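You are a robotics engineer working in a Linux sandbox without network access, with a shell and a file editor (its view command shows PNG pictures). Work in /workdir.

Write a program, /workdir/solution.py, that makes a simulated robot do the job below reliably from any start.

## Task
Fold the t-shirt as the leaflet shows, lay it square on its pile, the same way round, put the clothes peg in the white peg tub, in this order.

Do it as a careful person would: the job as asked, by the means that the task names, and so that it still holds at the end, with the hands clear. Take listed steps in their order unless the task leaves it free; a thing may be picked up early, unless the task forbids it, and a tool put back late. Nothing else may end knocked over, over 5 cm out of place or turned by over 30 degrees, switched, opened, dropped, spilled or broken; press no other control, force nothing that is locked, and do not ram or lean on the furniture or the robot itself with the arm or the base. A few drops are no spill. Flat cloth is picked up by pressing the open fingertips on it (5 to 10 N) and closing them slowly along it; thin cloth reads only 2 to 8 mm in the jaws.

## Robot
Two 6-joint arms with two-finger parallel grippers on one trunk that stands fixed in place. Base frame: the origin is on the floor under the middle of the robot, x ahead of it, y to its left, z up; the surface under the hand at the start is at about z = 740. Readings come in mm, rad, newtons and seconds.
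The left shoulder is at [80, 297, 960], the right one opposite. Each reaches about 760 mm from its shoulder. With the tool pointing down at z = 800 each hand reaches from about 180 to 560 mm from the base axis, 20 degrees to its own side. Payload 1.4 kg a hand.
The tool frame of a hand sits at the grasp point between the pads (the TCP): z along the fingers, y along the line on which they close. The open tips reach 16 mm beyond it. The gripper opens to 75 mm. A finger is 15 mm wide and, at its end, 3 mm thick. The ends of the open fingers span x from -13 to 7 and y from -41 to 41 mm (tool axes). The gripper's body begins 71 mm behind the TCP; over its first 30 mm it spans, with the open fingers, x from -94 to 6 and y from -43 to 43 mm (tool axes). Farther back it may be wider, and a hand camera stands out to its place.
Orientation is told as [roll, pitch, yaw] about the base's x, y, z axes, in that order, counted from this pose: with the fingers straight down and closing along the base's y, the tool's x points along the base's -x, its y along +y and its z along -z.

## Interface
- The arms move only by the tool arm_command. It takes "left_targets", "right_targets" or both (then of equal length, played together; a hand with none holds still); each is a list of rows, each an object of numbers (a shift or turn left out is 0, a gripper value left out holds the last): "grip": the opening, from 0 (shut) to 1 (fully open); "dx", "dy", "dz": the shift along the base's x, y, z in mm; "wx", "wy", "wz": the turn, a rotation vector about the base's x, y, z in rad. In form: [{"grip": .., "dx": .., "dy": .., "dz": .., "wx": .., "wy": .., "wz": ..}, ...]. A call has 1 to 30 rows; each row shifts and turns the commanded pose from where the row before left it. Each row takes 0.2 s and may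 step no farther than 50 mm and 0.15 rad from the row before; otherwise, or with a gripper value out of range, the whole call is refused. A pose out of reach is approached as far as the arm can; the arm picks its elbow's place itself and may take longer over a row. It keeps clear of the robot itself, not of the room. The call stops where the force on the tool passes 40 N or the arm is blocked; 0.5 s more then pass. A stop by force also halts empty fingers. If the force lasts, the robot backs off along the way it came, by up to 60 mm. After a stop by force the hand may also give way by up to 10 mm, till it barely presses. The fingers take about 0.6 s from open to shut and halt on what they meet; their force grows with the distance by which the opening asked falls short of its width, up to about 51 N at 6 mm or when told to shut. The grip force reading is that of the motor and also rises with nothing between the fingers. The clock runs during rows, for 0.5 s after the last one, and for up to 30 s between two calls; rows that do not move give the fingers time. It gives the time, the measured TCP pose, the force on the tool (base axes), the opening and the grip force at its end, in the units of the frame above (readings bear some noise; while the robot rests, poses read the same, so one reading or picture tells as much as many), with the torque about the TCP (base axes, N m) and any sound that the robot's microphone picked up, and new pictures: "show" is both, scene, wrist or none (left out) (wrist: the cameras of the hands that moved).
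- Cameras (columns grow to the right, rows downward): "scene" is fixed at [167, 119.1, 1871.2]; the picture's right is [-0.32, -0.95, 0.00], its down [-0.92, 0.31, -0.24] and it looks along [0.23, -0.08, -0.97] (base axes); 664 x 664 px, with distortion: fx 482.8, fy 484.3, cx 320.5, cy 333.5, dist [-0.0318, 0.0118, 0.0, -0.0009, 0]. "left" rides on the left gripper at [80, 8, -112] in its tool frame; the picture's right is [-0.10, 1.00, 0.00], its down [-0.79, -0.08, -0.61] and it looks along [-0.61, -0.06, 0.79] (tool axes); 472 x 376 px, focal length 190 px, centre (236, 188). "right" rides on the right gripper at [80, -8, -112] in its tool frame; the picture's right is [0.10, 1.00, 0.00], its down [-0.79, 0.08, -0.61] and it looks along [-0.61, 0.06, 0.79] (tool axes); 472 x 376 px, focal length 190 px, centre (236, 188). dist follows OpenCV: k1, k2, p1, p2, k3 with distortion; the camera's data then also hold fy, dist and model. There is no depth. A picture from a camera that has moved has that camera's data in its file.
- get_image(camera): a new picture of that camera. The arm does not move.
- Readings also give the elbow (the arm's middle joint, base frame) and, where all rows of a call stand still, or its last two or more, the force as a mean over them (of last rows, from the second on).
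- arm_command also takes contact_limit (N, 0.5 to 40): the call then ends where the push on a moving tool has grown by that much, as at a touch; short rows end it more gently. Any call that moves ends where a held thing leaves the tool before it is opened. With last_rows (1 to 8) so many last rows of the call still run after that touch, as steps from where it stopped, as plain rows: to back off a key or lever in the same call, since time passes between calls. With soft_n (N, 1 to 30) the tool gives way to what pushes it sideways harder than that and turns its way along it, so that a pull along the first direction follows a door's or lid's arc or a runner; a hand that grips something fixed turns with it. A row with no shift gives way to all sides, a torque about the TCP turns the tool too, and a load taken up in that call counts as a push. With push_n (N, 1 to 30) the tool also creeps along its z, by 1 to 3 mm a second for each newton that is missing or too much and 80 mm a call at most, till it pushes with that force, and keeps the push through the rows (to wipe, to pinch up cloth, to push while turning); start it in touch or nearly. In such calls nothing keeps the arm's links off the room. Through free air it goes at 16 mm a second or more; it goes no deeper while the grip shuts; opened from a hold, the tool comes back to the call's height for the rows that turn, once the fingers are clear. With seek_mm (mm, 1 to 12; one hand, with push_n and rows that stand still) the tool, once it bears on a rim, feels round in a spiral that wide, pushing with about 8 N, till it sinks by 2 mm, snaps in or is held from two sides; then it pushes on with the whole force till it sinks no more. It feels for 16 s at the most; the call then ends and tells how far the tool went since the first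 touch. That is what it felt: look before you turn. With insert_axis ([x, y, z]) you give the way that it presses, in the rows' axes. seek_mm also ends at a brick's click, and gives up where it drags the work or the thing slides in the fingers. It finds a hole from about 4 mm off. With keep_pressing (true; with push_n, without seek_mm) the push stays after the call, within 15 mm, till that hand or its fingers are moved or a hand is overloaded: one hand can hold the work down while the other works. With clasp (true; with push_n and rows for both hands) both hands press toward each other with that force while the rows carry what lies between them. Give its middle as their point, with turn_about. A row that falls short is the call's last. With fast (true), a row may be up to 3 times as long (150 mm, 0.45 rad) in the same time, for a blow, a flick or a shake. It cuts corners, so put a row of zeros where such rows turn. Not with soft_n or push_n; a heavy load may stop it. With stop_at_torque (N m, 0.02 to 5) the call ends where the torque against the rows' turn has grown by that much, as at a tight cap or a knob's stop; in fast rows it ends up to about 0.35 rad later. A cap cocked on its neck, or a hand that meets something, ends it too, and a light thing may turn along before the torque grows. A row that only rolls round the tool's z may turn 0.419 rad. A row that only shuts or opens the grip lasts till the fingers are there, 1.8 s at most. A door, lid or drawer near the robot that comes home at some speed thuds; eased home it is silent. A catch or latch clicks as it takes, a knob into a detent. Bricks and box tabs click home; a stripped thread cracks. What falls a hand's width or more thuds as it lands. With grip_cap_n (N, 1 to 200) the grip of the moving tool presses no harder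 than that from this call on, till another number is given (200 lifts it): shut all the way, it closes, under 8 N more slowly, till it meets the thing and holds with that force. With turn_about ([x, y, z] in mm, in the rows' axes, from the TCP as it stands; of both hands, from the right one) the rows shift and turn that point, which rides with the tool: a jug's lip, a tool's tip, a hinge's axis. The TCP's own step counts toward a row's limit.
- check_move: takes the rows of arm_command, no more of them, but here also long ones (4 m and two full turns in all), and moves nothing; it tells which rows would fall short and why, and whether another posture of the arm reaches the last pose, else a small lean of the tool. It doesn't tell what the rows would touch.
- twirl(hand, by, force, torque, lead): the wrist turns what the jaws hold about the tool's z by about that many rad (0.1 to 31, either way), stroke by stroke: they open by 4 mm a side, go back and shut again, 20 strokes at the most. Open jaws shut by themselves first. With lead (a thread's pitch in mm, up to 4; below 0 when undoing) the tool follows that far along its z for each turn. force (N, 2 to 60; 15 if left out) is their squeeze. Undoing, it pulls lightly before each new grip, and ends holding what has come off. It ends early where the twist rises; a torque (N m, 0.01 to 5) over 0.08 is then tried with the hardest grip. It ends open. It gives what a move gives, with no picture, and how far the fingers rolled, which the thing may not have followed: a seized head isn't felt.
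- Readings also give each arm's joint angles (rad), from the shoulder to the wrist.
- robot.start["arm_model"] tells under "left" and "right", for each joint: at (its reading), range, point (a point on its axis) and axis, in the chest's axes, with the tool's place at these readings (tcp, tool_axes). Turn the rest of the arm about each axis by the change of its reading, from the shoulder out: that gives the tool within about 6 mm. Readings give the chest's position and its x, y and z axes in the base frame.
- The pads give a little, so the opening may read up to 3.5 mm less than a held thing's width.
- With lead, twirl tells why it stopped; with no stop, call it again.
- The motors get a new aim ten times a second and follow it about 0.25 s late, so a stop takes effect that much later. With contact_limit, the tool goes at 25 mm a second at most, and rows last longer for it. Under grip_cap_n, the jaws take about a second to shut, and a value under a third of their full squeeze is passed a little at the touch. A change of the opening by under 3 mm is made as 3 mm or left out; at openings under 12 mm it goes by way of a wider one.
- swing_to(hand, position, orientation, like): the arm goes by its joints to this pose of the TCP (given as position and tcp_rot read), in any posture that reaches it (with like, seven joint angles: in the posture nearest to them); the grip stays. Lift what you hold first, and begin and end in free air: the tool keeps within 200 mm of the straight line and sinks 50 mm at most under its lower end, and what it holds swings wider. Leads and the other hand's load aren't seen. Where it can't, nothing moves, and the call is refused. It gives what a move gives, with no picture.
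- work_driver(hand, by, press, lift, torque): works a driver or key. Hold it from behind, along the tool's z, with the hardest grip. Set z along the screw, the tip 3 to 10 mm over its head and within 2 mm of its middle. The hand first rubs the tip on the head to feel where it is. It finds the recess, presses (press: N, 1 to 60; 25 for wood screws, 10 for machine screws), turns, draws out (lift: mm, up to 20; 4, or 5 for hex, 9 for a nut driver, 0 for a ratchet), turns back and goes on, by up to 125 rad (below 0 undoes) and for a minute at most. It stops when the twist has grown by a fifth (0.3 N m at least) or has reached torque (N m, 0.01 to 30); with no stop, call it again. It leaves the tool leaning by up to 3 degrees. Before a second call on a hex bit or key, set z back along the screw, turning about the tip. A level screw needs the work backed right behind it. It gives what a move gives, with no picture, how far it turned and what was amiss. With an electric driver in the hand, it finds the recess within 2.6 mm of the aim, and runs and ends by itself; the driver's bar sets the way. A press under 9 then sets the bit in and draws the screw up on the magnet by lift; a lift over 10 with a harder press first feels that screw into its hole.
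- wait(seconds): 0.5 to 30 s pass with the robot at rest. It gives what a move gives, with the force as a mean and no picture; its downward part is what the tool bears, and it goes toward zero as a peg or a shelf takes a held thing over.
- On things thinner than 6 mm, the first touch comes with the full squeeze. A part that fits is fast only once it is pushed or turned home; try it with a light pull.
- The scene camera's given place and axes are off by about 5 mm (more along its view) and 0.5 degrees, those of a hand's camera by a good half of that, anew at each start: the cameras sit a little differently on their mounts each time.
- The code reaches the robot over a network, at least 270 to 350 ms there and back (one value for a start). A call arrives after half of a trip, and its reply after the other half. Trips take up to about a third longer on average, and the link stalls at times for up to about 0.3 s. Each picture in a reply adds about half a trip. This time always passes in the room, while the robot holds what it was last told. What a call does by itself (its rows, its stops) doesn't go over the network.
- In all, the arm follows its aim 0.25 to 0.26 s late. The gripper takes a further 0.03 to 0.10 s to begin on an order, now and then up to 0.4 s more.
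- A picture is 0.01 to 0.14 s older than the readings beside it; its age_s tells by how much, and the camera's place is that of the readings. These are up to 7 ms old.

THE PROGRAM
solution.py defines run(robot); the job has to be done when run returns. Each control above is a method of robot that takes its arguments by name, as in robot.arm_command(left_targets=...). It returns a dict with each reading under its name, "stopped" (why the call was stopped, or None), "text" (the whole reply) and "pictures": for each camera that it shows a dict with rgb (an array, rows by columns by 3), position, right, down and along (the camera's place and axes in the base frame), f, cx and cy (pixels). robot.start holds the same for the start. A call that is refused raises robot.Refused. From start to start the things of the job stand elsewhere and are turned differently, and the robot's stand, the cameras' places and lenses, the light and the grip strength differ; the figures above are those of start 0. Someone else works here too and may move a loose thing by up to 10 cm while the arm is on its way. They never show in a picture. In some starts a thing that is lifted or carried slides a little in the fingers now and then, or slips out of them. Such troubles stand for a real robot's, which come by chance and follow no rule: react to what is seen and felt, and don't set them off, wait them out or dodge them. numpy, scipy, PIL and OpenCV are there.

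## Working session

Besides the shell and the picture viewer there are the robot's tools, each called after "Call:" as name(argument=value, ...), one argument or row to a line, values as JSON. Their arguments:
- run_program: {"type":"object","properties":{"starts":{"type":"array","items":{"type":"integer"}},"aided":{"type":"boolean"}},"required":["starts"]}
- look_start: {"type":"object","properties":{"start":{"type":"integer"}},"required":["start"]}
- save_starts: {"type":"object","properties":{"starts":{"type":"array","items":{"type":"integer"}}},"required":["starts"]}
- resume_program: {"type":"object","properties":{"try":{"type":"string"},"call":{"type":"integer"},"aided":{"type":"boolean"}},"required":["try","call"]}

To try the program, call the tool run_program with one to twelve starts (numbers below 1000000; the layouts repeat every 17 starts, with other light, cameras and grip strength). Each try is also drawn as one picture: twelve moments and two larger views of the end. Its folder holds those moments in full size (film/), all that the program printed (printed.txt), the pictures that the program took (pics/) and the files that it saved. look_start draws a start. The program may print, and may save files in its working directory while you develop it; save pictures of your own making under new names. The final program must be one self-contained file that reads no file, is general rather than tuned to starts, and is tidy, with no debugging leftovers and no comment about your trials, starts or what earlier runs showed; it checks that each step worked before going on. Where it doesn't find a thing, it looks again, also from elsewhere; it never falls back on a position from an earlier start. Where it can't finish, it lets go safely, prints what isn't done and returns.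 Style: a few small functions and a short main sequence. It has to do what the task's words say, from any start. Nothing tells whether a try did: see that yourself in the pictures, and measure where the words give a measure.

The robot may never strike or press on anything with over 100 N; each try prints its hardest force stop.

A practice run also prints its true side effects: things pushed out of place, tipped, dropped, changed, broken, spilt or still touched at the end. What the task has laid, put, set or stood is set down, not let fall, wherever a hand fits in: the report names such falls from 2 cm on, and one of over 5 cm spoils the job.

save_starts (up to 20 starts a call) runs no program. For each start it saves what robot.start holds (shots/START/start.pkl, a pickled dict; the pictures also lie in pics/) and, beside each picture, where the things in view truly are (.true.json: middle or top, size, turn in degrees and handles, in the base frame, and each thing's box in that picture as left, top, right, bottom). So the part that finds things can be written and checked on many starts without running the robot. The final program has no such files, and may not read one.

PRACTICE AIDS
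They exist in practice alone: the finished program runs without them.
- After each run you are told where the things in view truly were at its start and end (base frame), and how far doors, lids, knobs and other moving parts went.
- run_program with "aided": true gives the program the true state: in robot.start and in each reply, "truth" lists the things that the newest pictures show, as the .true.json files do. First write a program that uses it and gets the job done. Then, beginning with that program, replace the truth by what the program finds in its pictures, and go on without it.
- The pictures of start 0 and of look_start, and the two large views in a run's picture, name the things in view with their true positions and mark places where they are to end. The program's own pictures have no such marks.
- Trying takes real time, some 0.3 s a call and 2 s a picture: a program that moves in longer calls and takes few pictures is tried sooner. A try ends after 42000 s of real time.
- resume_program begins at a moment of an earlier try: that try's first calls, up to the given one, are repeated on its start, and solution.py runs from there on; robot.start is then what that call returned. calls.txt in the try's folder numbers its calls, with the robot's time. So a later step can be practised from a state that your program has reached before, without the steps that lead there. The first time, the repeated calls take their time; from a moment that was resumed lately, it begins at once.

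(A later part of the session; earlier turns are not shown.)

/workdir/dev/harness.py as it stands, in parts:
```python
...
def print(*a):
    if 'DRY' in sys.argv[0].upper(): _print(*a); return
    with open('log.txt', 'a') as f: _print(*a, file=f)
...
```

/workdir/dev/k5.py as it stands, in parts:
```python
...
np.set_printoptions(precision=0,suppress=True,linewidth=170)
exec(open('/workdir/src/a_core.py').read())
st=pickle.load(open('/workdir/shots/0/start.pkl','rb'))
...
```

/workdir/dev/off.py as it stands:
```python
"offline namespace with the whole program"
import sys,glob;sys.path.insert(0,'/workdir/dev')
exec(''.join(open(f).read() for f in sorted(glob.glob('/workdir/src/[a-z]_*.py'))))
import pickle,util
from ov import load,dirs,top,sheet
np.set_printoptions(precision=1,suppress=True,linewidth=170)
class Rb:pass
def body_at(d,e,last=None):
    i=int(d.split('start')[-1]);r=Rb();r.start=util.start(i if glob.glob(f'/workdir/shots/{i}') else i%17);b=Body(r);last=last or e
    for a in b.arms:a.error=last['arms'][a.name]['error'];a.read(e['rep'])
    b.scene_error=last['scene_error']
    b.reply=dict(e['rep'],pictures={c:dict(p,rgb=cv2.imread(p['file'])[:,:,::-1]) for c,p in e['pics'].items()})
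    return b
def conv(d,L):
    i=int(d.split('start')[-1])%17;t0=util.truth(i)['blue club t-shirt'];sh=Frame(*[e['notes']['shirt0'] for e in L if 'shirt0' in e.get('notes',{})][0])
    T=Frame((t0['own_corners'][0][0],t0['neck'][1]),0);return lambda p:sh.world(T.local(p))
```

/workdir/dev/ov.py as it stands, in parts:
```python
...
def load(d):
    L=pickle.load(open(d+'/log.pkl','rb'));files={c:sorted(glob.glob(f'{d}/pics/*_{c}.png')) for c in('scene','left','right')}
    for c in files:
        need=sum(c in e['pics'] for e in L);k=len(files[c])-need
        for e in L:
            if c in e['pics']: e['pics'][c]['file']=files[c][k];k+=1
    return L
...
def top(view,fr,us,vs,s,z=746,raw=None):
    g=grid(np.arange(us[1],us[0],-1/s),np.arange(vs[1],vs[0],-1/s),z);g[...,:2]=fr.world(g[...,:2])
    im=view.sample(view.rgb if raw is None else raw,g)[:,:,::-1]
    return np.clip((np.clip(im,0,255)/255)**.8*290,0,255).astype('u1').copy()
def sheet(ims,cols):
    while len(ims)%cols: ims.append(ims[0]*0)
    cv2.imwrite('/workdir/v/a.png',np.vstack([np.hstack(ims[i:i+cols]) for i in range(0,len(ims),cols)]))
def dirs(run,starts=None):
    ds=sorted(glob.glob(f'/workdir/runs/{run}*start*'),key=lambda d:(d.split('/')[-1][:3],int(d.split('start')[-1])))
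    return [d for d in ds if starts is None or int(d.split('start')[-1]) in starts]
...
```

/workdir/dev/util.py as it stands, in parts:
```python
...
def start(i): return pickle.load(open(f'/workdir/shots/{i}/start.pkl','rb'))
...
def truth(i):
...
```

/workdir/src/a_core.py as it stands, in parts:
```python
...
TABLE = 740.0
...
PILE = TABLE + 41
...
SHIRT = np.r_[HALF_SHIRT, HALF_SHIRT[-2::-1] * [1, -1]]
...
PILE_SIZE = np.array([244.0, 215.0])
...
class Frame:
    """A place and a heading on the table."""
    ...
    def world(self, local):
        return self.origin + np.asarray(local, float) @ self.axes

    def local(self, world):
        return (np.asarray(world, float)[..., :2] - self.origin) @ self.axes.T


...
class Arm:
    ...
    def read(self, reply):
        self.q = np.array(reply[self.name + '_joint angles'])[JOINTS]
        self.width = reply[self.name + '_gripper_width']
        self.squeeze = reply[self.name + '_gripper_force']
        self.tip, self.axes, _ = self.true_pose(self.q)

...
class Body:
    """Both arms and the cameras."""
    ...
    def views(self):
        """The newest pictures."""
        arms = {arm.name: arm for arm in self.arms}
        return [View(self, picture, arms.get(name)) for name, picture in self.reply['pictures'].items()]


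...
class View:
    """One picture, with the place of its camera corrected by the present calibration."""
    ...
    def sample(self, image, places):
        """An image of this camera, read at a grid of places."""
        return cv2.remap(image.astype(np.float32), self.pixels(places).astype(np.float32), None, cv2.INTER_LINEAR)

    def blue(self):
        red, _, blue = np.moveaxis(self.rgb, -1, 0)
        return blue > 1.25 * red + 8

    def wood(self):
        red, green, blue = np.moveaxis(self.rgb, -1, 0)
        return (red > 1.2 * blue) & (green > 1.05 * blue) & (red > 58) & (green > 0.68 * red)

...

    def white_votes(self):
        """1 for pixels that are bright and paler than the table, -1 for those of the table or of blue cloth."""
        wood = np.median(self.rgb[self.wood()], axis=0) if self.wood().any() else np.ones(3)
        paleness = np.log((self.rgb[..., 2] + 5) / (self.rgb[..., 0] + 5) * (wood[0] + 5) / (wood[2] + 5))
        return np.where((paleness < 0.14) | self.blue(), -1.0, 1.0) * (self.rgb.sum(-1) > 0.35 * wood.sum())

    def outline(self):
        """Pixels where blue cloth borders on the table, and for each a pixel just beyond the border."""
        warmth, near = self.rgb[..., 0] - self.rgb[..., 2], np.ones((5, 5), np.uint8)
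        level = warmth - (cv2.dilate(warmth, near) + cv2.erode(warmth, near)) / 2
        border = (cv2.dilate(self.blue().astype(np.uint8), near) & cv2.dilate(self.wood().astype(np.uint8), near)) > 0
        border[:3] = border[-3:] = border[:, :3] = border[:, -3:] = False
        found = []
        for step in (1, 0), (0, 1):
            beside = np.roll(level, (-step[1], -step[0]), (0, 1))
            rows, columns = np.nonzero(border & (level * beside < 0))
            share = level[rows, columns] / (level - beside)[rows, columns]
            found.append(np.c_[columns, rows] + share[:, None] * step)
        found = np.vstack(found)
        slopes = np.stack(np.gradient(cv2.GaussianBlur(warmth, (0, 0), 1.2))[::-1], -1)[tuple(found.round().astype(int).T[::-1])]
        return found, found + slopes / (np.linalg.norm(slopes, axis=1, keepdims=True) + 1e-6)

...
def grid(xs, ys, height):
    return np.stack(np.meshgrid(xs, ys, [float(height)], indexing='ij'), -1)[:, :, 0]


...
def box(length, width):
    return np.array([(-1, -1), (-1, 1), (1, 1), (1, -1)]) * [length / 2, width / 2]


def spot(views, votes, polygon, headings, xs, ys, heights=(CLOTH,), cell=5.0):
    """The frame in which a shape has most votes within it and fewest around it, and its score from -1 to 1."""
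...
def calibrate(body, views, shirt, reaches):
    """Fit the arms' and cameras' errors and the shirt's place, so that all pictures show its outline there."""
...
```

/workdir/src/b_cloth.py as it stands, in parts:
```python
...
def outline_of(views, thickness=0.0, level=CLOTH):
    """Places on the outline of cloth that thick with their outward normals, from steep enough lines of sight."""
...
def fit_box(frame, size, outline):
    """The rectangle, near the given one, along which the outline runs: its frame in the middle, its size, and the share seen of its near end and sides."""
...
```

View /workdir/v/a.png

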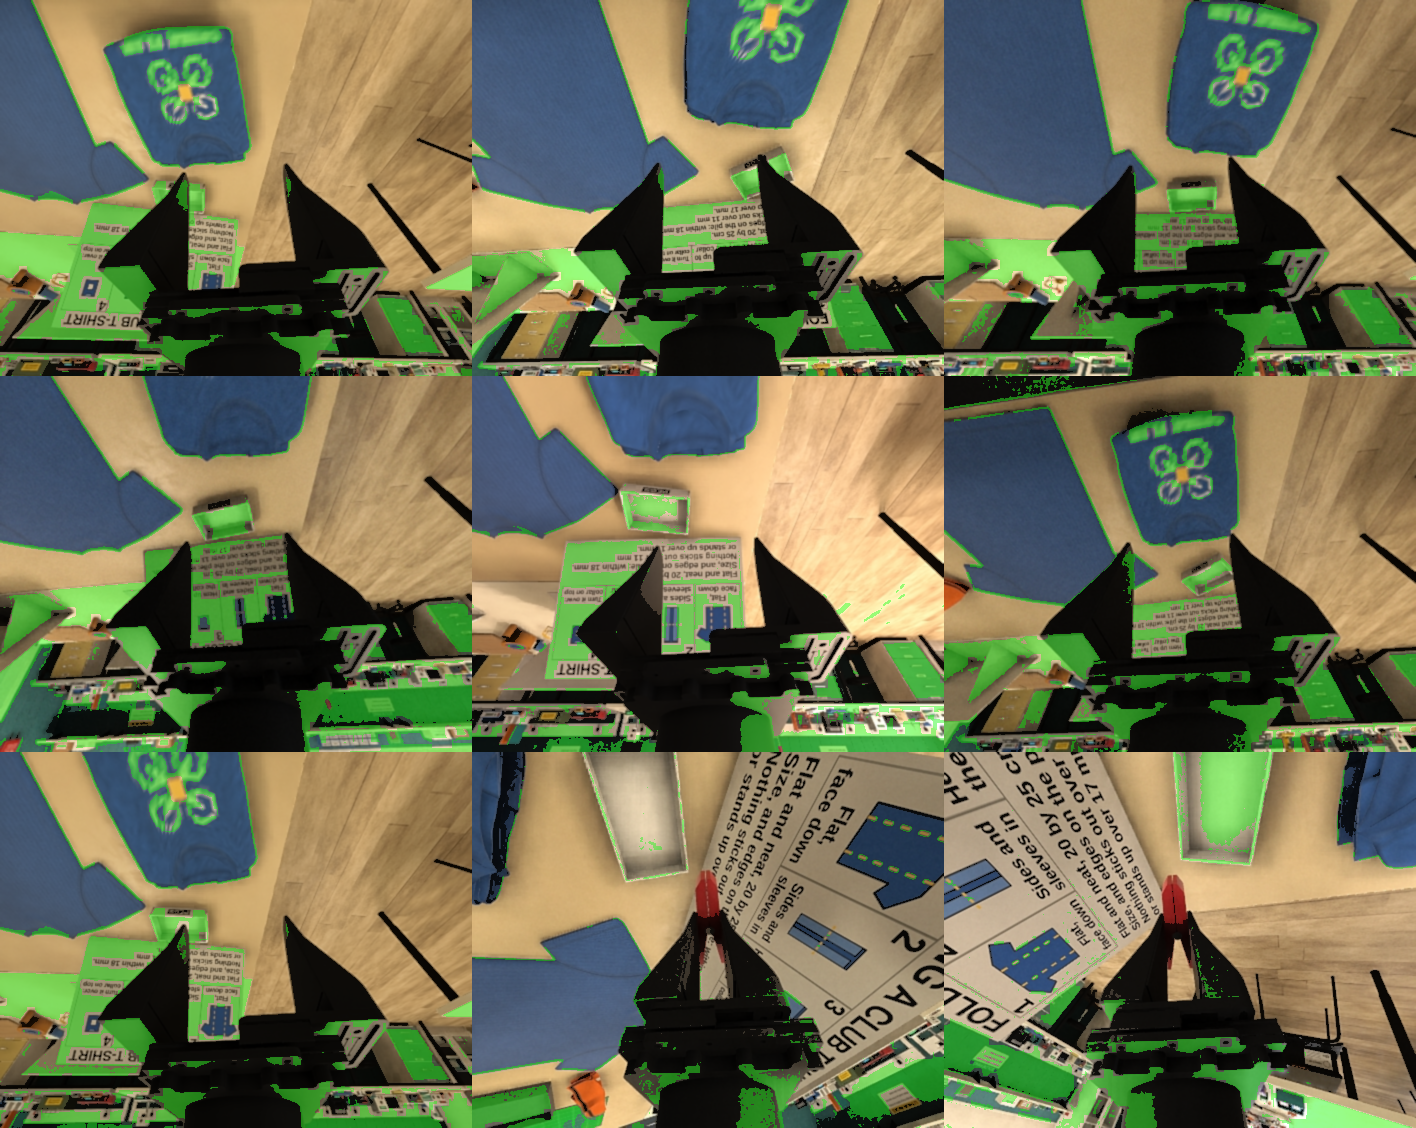

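```bash
cd /workdir && cat > /tmp/t3.py <<'E'
exec(open('/workdir/dev/off.py').read())
for d in dirs('013'):
    L=load(d);C=conv(d,L);i=int(d.split('start')[-1]);tub=[t for e in L for t in e['rep'].get('truth',[]) if t['name']=='peg tub'][0];tp=Frame(C(tub.get('centre') or tub['top']),tub['yaw'])
    print('==',i,tp.origin,tub['yaw']);done=[]
    for k,e in enumerate(L[:100]):
        if k>30 and 'left' in e['pics'] and e['who']=='travel':
            tip=e['arms']['left']['tip']
            if tip[1]<140 or (tip[0]>500 and tip[2]>950) or any(np.linalg.norm(tip-x)<20 for x in done): continue
            done.append(tip);b=body_at(d,e);v=[v for v in b.views() if v.arm is b.left][0]
            pal=np.log((v.rgb[...,2]+5)/(v.rgb[...,0]+5));li=v.rgb.sum(-1)
            g=grid(np.arange(-55,55,2.),np.arange(-35,35,2.),765);g[...,:2]=tp.world(g[...,:2]);P=v.sample(pal,g);Li=v.sample(li,g)
            w=v.wood();ref=np.percentile(pal[w],25);rl=np.median(li[w&(pal<=ref)])
            g=grid(np.arange(-90,90,2.),np.arange(-70,-55,2.),741);g2=g*[1,-1,1];g=np.r_[g,g2];g[...,:2]=tp.world(g[...,:2]);Q=v.sample(pal,g);QL=v.sample(li,g)
            f=lambda a:np.percentile(a,[10,50,90]).round(2).tolist() if len(a) else None
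            print(k+1,'ref',round(ref,2),round(np.median(pal[w]),2),round(rl),'tub',f((P-ref)[Li>.35*rl].astype(float)),'around',f((Q-ref)[QL>.35*rl].astype(float)),'light',f((Li/rl)[Li>0].astype(float)))
E
python /tmp/t3.py
```

```text
== 0 [573.2 405.5] -105.0
34 ref -0.51 -0.48 363 tub [0.26, 0.29, 0.32] around [-0.02, 0.03, 0.3] light [0.9, 1.13, 1.52]
35 ref -0.52 -0.48 340 tub [0.27, 0.29, 0.33] around [-0.03, 0.03, 0.31] light [0.94, 1.15, 1.55]
36 ref -0.51 -0.47 404 tub [0.25, 0.28, 0.31] around [-0.03, 0.04, 0.29] light [0.89, 1.1, 1.46]
67 ref -0.49 -0.45 422 tub [0.24, 0.27, 0.3] around [-0.04, 0.01, 0.27] light [0.84, 1.09, 1.41]
74 ref -0.49 -0.29 329 tub [0.23, 0.28, 0.3] around [-0.03, 0.18, 0.28] light [0.85, 1.32, 1.61]
== 1 [587.9 284.5] -90.0
34 ref -0.62 -0.58 368 tub [0.24, 0.29, 0.34] around [-0.02, 0.06, 0.3] light [0.43, 1.02, 1.55]
35 ref -0.63 -0.59 388 tub [0.28, 0.3, 0.33] around [-0.01, 0.06, 0.33] light [0.87, 1.04, 1.45]
36 ref -0.6 -0.56 452 tub [0.25, 0.27, 0.31] around [-0.04, 0.02, 0.3] light [0.82, 0.97, 1.36]
37 ref -0.63 -0.58 382 tub [0.28, 0.31, 0.35] around [0.01, 0.1, 0.32] light [0.9, 1.14, 1.63]
38 ref -0.62 -0.59 377 tub [0.22, 0.26, 0.32] around [-0.01, 0.07, 0.29] light [0.34, 0.41, 1.19]
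39 ref -0.62 -0.59 354 tub [0.27, 0.3, 0.33] around [-0.03, 0.04, 0.32] light [0.87, 1.07, 1.48]
== 2 [560.1 404.5] -66.0
34 ref -0.57 -0.52 413 tub [0.26, 0.29, 0.32] around [-0.0, 0.03, 0.28] light [0.79, 1.22, 1.55]
35 ref -0.56 -0.52 440 tub [0.25, 0.28, 0.32] around [-0.03, 0.01, 0.26] light [0.27, 0.75, 1.33]
36 ref -0.58 -0.54 335 tub [0.25, 0.3, 0.33] around [-0.01, 0.03, 0.27] light [0.82, 1.15, 1.59]
37 ref -0.56 -0.52 398 tub [0.25, 0.28, 0.31] around [-0.03, 0.02, 0.25] light [0.72, 1.08, 1.42]
38 ref -0.57 -0.51 357 tub [0.26, 0.3, 0.33] around [0.02, 0.09, 0.27] light [0.86, 1.32, 1.69]
39 ref -0.59 -0.55 326 tub [0.27, 0.3, 0.34] around [-0.0, 0.04, 0.28] light [0.81, 1.2, 1.65]
72 ref -0.55 -0.51 409 tub [0.25, 0.28, 0.31] around [-0.03, 0.01, 0.24] light [0.7, 1.09, 1.4]
79 ref -0.55 -0.33 471 tub [-0.01, 0.26, 0.29] around [-0.03, 0.2, 0.28] light [0.71, 0.93, 1.29]
== 3 [634.2 456. ] -82.0
34 ref -0.57 -0.52 352 tub [0.25, 0.28, 0.32] around [-0.01, 0.02, 0.27] light [0.58, 0.96, 1.56]
35 ref -0.57 -0.53 360 tub [0.25, 0.28, 0.32] around [0.0, 0.04, 0.27] light [0.58, 1.06, 1.53]
36 ref -0.54 -0.5 415 tub [0.22, 0.26, 0.29] around [-0.02, 0.03, 0.24] light [0.48, 0.98, 1.31]
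37 ref -0.55 -0.51 319 tub [0.22, 0.27, 0.31] around [-0.03, 0.03, 0.25] light [0.33, 0.84, 1.58]
== 5 [554.1 433.9] -118.0
34 ref -0.6 -0.56 359 tub [0.26, 0.3, 0.32] around [-0.0, 0.03, 0.29] light [0.82, 1.16, 1.49]
35 ref -0.6 -0.57 309 tub [0.26, 0.3, 0.32] around [-0.01, 0.03, 0.3] light [0.81, 1.11, 1.52]
36 ref -0.59 -0.56 381 tub [0.26, 0.29, 0.31] around [-0.01, 0.02, 0.29] light [0.82, 1.13, 1.42]
37 ref -0.6 -0.56 331 tub [0.27, 0.3, 0.32] around [-0.01, 0.05, 0.3] light [0.87, 1.18, 1.55]
38 ref -0.6 -0.56 379 tub [0.27, 0.3, 0.32] around [-0.0, 0.03, 0.29] light [0.88, 1.12, 1.5]
== 6 [531.  503.4] -107.0
34 ref -0.52 -0.49 448 tub [0.2, 0.28, 0.32] around [-0.01, 0.04, 0.25] light [0.36, 1.02, 1.5]
35 ref -0.53 -0.49 434 tub [0.27, 0.3, 0.33] around [-0.0, 0.05, 0.29] light [0.92, 1.17, 1.57]
36 ref -0.51 -0.48 474 tub [0.26, 0.28, 0.32] around [-0.01, 0.02, 0.28] light [0.87, 1.15, 1.45]
67 ref -0.51 -0.46 495 tub [0.25, 0.29, 0.32] around [-0.02, 0.01, 0.16] light [0.76, 1.13, 1.42]
74 ref -0.5 -0.32 431 tub [0.23, 0.27, 0.29] around [-0.04, -0.01, 0.01] light [0.8, 1.18, 1.51]
== 9 [583.  280.1] -96.0
34 ref -0.59 -0.52 452 tub [0.23, 0.27, 0.32] around [-0.03, 0.0, 0.3] light [0.34, 0.62, 1.27]
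35 ref -0.61 -0.54 409 tub [0.28, 0.31, 0.33] around [-0.03, 0.03, 0.34] light [0.72, 1.08, 1.44]
36 ref -0.57 -0.48 447 tub [0.24, 0.28, 0.29] around [-0.05, -0.0, 0.29] light [0.67, 1.05, 1.4]
67 ref -0.57 -0.48 444 tub [0.23, 0.28, 0.29] around [-0.06, -0.02, 0.29] light [0.71, 1.13, 1.4]
== 10 [564.  446.8] -59.0
34 ref -0.58 -0.54 345 tub [0.26, 0.29, 0.32] around [-0.01, 0.04, 0.25] light [0.73, 1.07, 1.53]
35 ref -0.59 -0.55 326 tub [0.24, 0.28, 0.32] around [-0.02, 0.02, 0.25] light [0.76, 1.05, 1.52]
36 ref -0.58 -0.54 352 tub [0.24, 0.28, 0.31] around [-0.03, 0.02, 0.22] light [0.69, 1.03, 1.4]
37 ref -0.59 -0.54 305 tub [0.25, 0.3, 0.33] around [0.01, 0.04, 0.22] light [0.8, 1.15, 1.58]
38 ref -0.6 -0.56 319 tub [0.26, 0.3, 0.33] around [-0.01, 0.05, 0.26] light [0.77, 1.07, 1.56]
```

```bash
cd /workdir && python - <<'E'
import re
s=open('src/a_core.py').read()
a=s.index('    def white_votes(self):');b=s.index('    def outline(self):')
s=s[:a]+'''    def white_votes(self):
        """1 for pixels that are plain white, -1 for those of the table, of blue cloth or near print, 0 for dark ones."""
        paleness, light = np.log((self.rgb[..., 2] + 5) / (self.rgb[..., 0] + 5)), self.rgb.sum(-1)
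        wood, near = self.wood() if self.wood().any() else light > 0, np.ones((7, 7), np.uint8)
        inked = cv2.dilate(np.uint8(light < 0.68 * cv2.morphologyEx(light, cv2.MORPH_CLOSE, near)), near) > 0
        white = (paleness > np.percentile(paleness[wood], 18) + 0.17) & ~self.blue()
        return np.where(white, 1.0 - 1.5 * inked, -1.0) * (light > 0.42 * np.median(light[wood]))

'''+s[b:]
open('src/a_core.py','w').write(s)
E
cat > /tmp/t1.py <<'E'
exec(open('/workdir/dev/off.py').read())
def tb(v):
    shape,heights=box(125,85),[TABLE+4,TABLE+31]
    t,_=spot(v,View.white_votes,shape,range(0,180,10),(250,690),(100,650),heights)
    return spot(v,View.white_votes,shape,t.heading+np.arange(-9,10,3),t.origin[0]+np.array([-12,12]),t.origin[1]+np.array([-12,12]),heights,2.)
for d in dirs('013'):
    L=load(d);C=conv(d,L);i=int(d.split('start')[-1]);tub=[t for e in L for t in e['rep'].get('truth',[]) if t['name']=='peg tub'][0];tp=C(tub.get('centre') or tub['top'])
    print('==',i,tp,tub['yaw']);done=[];o=[]
    for k,e in enumerate(L[:100]):
        if k>30 and 'left' in e['pics'] and e['who']=='travel':
            tip=e['arms']['left']['tip']
            if tip[1]<140 or any(np.linalg.norm(tip-x)<20 for x in done): continue
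            done.append(tip);b=body_at(d,e);v=[v for v in b.views() if v.arm is b.left]
            t,s=tb(v);o.append(f"{k+1}{tip[:2].round().astype(int)} {(t.origin-tp).round().astype(int)} {round((t.heading-tub['yaw']+90)%180-90)} s={s:.2f}")
    print(' | '.join(o))
for i in range(17):
    r=Rb();r.start=util.start(i);b=Body(r);t,s=tb([v for v in b.views() if v.arm is None]);T=util.truth(i);u=T.get('peg tub') or T['white peg tub'];print(i,t.origin,t.heading,round(float(s),2),u.get('centre') or u.get('top'),u.get('yaw'))
E
python /tmp/t1.py
```

```text
== 0 [573.2 405.5] -105.0
34[357 401] [0 1] -2 s=0.69 | 35[276 409] [0 5] -2 s=0.65 | 36[391 412] [ 0 -2] -2 s=0.76 | 64[565 389] [-2 -2] 6 s=0.37 | 65[564 267] [ 116 -206] 9 s=0.39 | 66[527 500] [-1  2] -2 s=0.62 | 67[469 379] [2 2] 1 s=0.80 | 74[582 453] [17  7] 1 s=0.85
== 1 [587.9 284.5] -90.0
34[362 399] [-8 -4] 0 s=0.46 | 35[290 313] [ 9 -2] 0 s=0.63 | 36[417 330] [-8  0] 0 s=0.66 | 37[376 523] [-10  -4] 0 s=0.65 | 38[301 400] [  75 -189] -26 s=0.48 | 39[319 309] [10 -2] 1 s=0.60
== 2 [560.1 404.5] -66.0
34[360 400] [ 0 -3] 2 s=0.58 | 35[362 296] [0 2] 0 s=0.46 | 36[258 380] [-2 -3] 0 s=0.36 | 37[384 364] [ 0 -2] 2 s=0.64 | 38[382 522] [ 0 -3] 2 s=0.67 | 39[297 398] [-2 -3] 0 s=0.55 | 69[573 387] [ 126 -243] -38 s=0.36 | 70[559 264] [ 135 -239] -30 s=0.39 | 71[530 500] [ 118 -202] -41 s=0.21 | 72[468 377] [0 0] -1 s=0.70 | 79[591 368] [-26   5] 3 s=0.72
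== 3 [634.2 456. ] -82.0
34[360 403] [24  2] -4 s=0.59 | 35[325 492] [33  4] 76 s=0.41 | 36[443 488] [ 1 -6] -2 s=0.55 | 37[379 519] [24  2] -4 s=0.36
== 5 [554.1 433.9] -118.0
34[359 402] [1 3] 1 s=0.90 | 35[264 413] [0 2] 1 s=0.81 | 36[383 416] [ 1 -2] 1 s=0.91 | 37[379 522] [-1  1] 1 s=0.79 | 38[298 399] [0 2] 1 s=0.87
== 6 [531.  503.4] -107.0
34[358 403] [-1  0] 0 s=0.64 | 35[256 496] [-1 -3] 0 s=0.77 | 36[374 494] [ 1 -5] 0 s=0.81 | 64[568 384] [ 158 -226] 10 s=0.40 | 65[559 267] [ 162 -218] 11 s=0.42 | 66[528 502] [ 158 -233] 11 s=0.40 | 67[471 379] [ 1 -1] 0 s=0.87 | 74[545 554] [-3 -5] 0 s=0.69
== 9 [583.  280.1] -96.0
34[358 403] [-5 -2] 0 s=0.50 | 35[331 332] [-3  0] 0 s=0.70 | 36[446 336] [-1 -2] 0 s=0.75 | 64[572 382] [-4  0] 0 s=0.42 | 65[559 268] [-2  1] 0 s=0.70 | 66[527 500] [-7  3] 0 s=0.47 | 67[469 380] [0 0] 0 s=0.82 | 68[560 154] [ 112 -177] 0 s=0.36
== 10 [564.  446.8] -59.0
34[358 404] [-2 -2] 2 s=0.69 | 35[265 396] [ 129 -247] -62 s=0.24 | 36[378 401] [-3 -5] -4 s=0.66 | 37[380 525] [-2 -4] -1 s=0.72 | 38[300 398] [-6 -4] -4 s=0.58
0 [504. 362.] 173 0.57 [584.0, 408.0, 756.0] -105.0
1 [588. 283.] 90 0.82 [597.0, 289.0, 744.0] -90.0
2 [339. 299.] 150 0.65 [566.0, 408.0, 756.0] -66.0
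3 [667. 595.] 0 0.57 [632.0, 454.0, 756.0] -82.0
4 [695. 160.] 46 0.26 [591.0, 393.0, 756.0] -83.0
5 [553. 428.] 63 0.81 [559.0, 431.0, 756.0] -118.0
6 [542. 513.] 73 0.85 [533.0, 503.0, 756.0] -107.0
7 [610. 283.] 94 0.68 [602.0, 287.0, 744.0] -93.0
8 [592. 318.] 96 0.77 [597.0, 306.0, 756.0] -83.0
9 [588. 283.] 84 0.81 [588.0, 283.0, 756.0] -96.0
10 [568. 447.] 123 0.84 [562.0, 449.0, 756.0] -59.0
11 [580. 368.] 90 0.76 [587.0, 365.0, 756.0] -90.0
12 [615. 268.] 90 0.79 [605.0, 261.0, 744.0] -87.0
13 [605. 425.] 90 0.74 [593.0, 421.0, 756.0] -88.0
14 [558. 505.] 90 0.81 [560.0, 517.0, 756.0] -87.0
15 [498. 112.] 147 0.69 [544.0, 477.0, 744.0] -80.0
16 [580. 335.] 100 0.77 [587.0, 331.0, 756.0] -78.0
```

```bash
cd /workdir && cat > /tmp/t4.py <<'E'
exec(open('/workdir/dev/off.py').read())
ims=[]
for d in dirs('013'):
    L=load(d);C=conv(d,L);i=int(d.split('start')[-1]);t=util.truth(i).get('pile') or max([t for e in L for t in e['rep'].get('truth',[]) if 'folded' in t['name']],key=lambda t:t['centre'][2]);tp=Frame(C(t['centre']),t['yaw']+90)
    k=[k for k,e in enumerate(L) if 'pilefit' in e.get('notes',{})][0]
    views=[[v for v in body_at(d,L[j]).views() if v.arm][0] for j in(k-1,k)]
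    o=outline_of(views,6,PILE-12);p,size,seen=fit_box(tp,PILE_SIZE,o)
    print(i,tp.local(p.origin),round(p.heading-tp.heading,1),size,seen)
    for v in views[:1]:
        s=1.2;im=top(v,tp,(-160,160),(-140,140),s,z=775)
        for a,b in tp.local(o[0]): cv2.circle(im,(int((140-b)*s),int((160-a)*s)),0,(0,0,255),-1)
        cv2.rectangle(im,(int((140-107.5)*s),int((160-122)*s)),(int((140+107.5)*s),int((160+122)*s)),(0,255,0),1)
        cv2.putText(im,str(i),(3,18),0,.6,(0,0,255),2);ims.append(im)
sheet(ims,4)
E
python /tmp/t4.py
```

```text
0 [-5.2 -2. ] -0.4 [225.8 200.8] 0.625
1 [ 0.1 -0.2] -1.2 [206.  200.8] 0.75
2 [-2.9 -4. ] -0.8 [219.4 202.4] 0.5
3 [-1.9 -5.7] -1.0 [218.4 203. ] 0.25
5 [-1.8 -2.3] -1.0 [222.3 200.1] 0.5
6 [-4.  -6.6] -0.8 [224.9 201.8] 1.0
9 [-4.9 -1.8] -1.9 [224.4 200.6] 0.75
10 [-3.6 -5.3] -1.0 [218.9 200.9] 0.25
```

View /workdir/v/a.png

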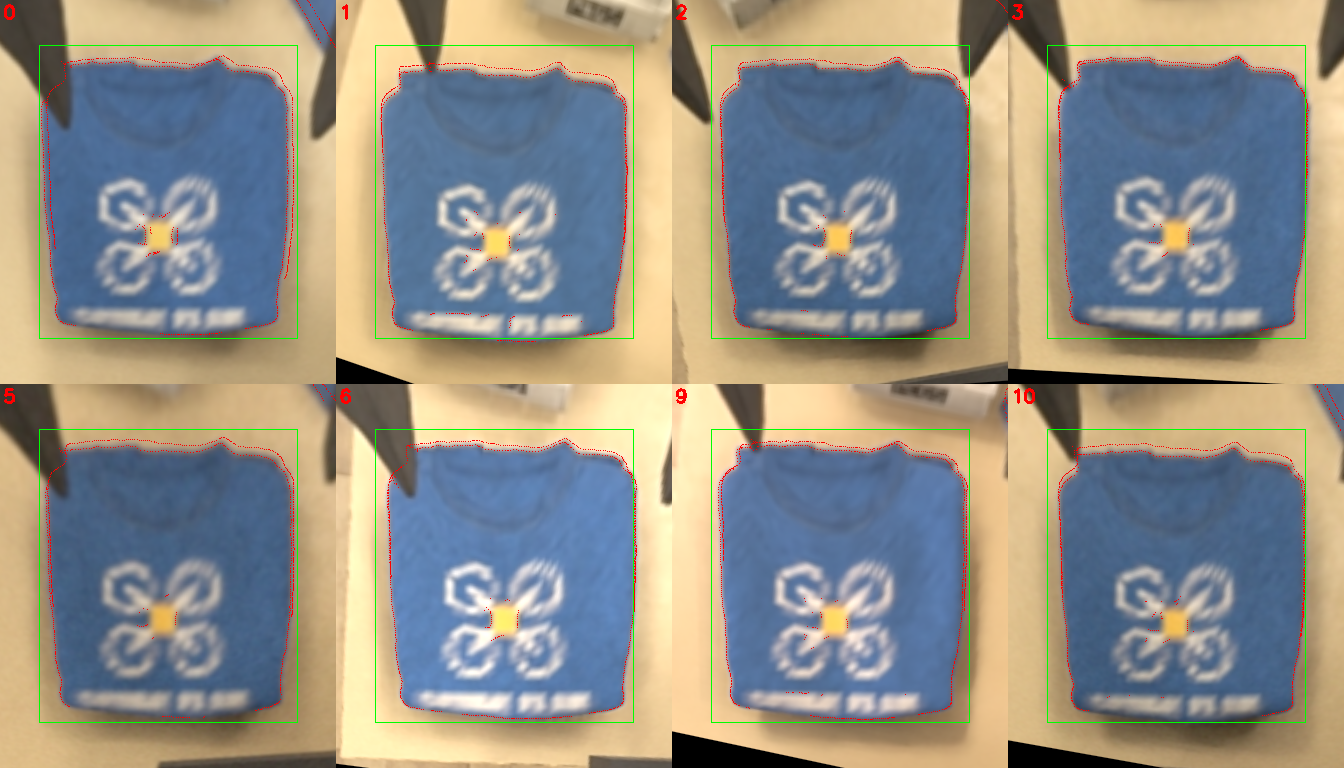

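```bash
cd /workdir && python - <<'E'
s=open('src/a_core.py').read()
old="""        border = (cv2.dilate(self.blue().astype(np.uint8), near) & cv2.dilate(self.wood().astype(np.uint8), near)) > 0
"""
new="""        cloth = cv2.morphologyEx(np.uint8(self.blue()), cv2.MORPH_CLOSE, cv2.getStructuringElement(cv2.MORPH_ELLIPSE, (15, 15)))
        border = (cv2.dilate(np.uint8(self.blue()), near) & cv2.dilate(self.wood() * (1 - cloth), near)) > 0
"""
assert old in s
open('/tmp/core_old.py','w').write(s)
open('src/a_core.py','w').write(s.replace(old,new))
E
python /tmp/t4.py
cat > /tmp/t5.py <<'E'
exec(open('/workdir/dev/off.py').read())
import types
old={};exec(open('/tmp/core_old.py').read(),old)
newo=View.outline
for d in dirs('013'):
    L=load(d);res=[]
    for f in old['View'].outline,newo:
        View.outline=f
        r=Rb();r.start=util.start(int(d.split('start')[-1]));b=Body(r);views=b.views()
        sh,_=spot(views,View.cloth_votes,SHIRT,(0,-8,8),(110,350),(-330,330));sh,_=calibrate(b,views,sh,[40,30,25,20,15,10,7,5,3])
        for e in L[:5]:
            for a in b.arms:a.read(e['rep'])
            b.reply=dict(e['rep'],pictures={c:dict(p,rgb=cv2.imread(p['file'])[:,:,::-1]) for c,p in e['pics'].items()});views+=b.views()
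            sh,m=calibrate(b,views,sh,[15,10,6,4,3,2,2])
        res.append(np.r_[[np.r_[sh.local(a.tip),a.tip[2]] for a in b.arms]].ravel())
    print(d[-8:],res[1]-res[0],sum(m))
E
python /tmp/t5.py
```

```text
0 [-5.2 -2. ] -0.4 [225.8 200.8] 0.625
1 [ 0.1 -0.2] -1.2 [206.  200.8] 0.75
2 [-2.9 -4. ] -0.8 [219.4 202.4] 0.5
3 [-1.9 -5.7] -1.0 [218.4 203. ] 0.25
5 [-1.8 -2.3] -1.0 [222.3 200.1] 0.5
6 [-4.  -6.6] -0.8 [224.9 201.8] 1.0
9 [-4.9 -1.8] -1.9 [224.4 200.6] 0.75
10 [-3.6 -5.3] -1.0 [218.9 200.9] 0.25
3_start0 [ 0.   0.2  0.   0.   0.  -0. ] 6113
3_start1 [ 0.1 -0.2 -0.   0.   0.  -0. ] 6639
3_start2 [ 0.1 -0.  -0.   0.   0.  -0. ] 6486
3_start3 [-0.1  0.   0.1  0.   0.  -0. ] 6449
3_start5 [ 0.2 -0.  -0.  -0.   0.  -0. ] 6757
3_start6 [ 0.  -0.1 -0.   0.   0.  -0. ] 7443
3_start9 [-0.1 -0.   0.2 -0.   0.   0. ] 6742
_start10 [ 0.2 -0.  -0.1  0.   0.  -0. ] 6498
```

```bash
cd /workdir && cp /tmp/core_old.py src/a_core.py && python - <<'E'
s=open('src/a_core.py').read()
a=s.index('    def white_votes(self):');b=s.index('    def outline(self):')
s=s[:a]+'''    def white(self):
        """Pixels that are clearly paler than the table, whatever the cast of the light."""
        paleness = np.log((self.rgb[..., 2] + 5) / (self.rgb[..., 0] + 5))
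        return (paleness > np.percentile(np.r_[paleness[self.wood()], 0], 18) + 0.17) & ~self.blue()

    def white_votes(self):
        """1 for pixels that are plain white, less near print, -1 for those of the table or of blue cloth, 0 for dark ones."""
        light, near = self.rgb.sum(-1), np.ones((7, 7), np.uint8)
        inked = cv2.dilate(np.uint8(light < 0.68 * cv2.morphologyEx(light, cv2.MORPH_CLOSE, near)), near)
        return np.where(self.white(), 1 - 1.5 * inked, -1) * (light > 0.42 * np.median(np.r_[light[self.wood()], 0]))

'''+s[b:]
s=s.replace("""        border = (cv2.dilate(self.blue().astype(np.uint8), near) & cv2.dilate(self.wood().astype(np.uint8), near)) > 0
""","""        table = cv2.erode(np.uint8(self.wood() & ~self.white()), near[:2, :2])
        border = (cv2.dilate(np.uint8(self.blue()), near) & cv2.dilate(table, np.ones((9, 9), np.uint8))) > 0
""")
open('src/a_core.py','w').write(s)
E
python /tmp/t4.py;python /tmp/t5.py
```

```text
0 [-5.2 -2. ] -0.4 [225.8 200.8] 0.625
1 [-8.6 -0. ] -1.7 [222.3 200. ] 0.5
2 [-6.  -3.8] -0.9 [225.5 202. ] 0.625
3 [-1.9 -5.7] -1.0 [218.4 203. ] 0.25
5 [-1.8 -2.3] -1.0 [222.3 200.1] 0.5
6 [-4.  -6.6] -0.8 [224.9 201.8] 1.0
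9 [-4.9 -1.8] -1.9 [224.5 200.6] 0.75
10 [-3.7 -5.3] -0.9 [219.3 201. ] 0.375
3_start0 [ 0.2 -0.2  0.7  0.   0.  -0. ] 7186
3_start1 [-0.2 -0.3 -0.1  0.   0.  -0. ] 7908
3_start2 [-0.2  0.1 -0.   0.   0.  -0. ] 8382
3_start3 [-1.1 -0.3  0.4  0.3  0.2 -0.1] 7890
3_start5 [-0.2 -0.3  0.5  0.5  0.  -0. ] 8258
3_start6 [-0.2 -0.2  0.3  0.   0.  -0. ] 8460
3_start9 [0.3 0.1 0.2 0.1 0.  0. ] 8273
_start10 [-0.2  0.  -0.1  0.2  0.1 -0.1] 7594
```

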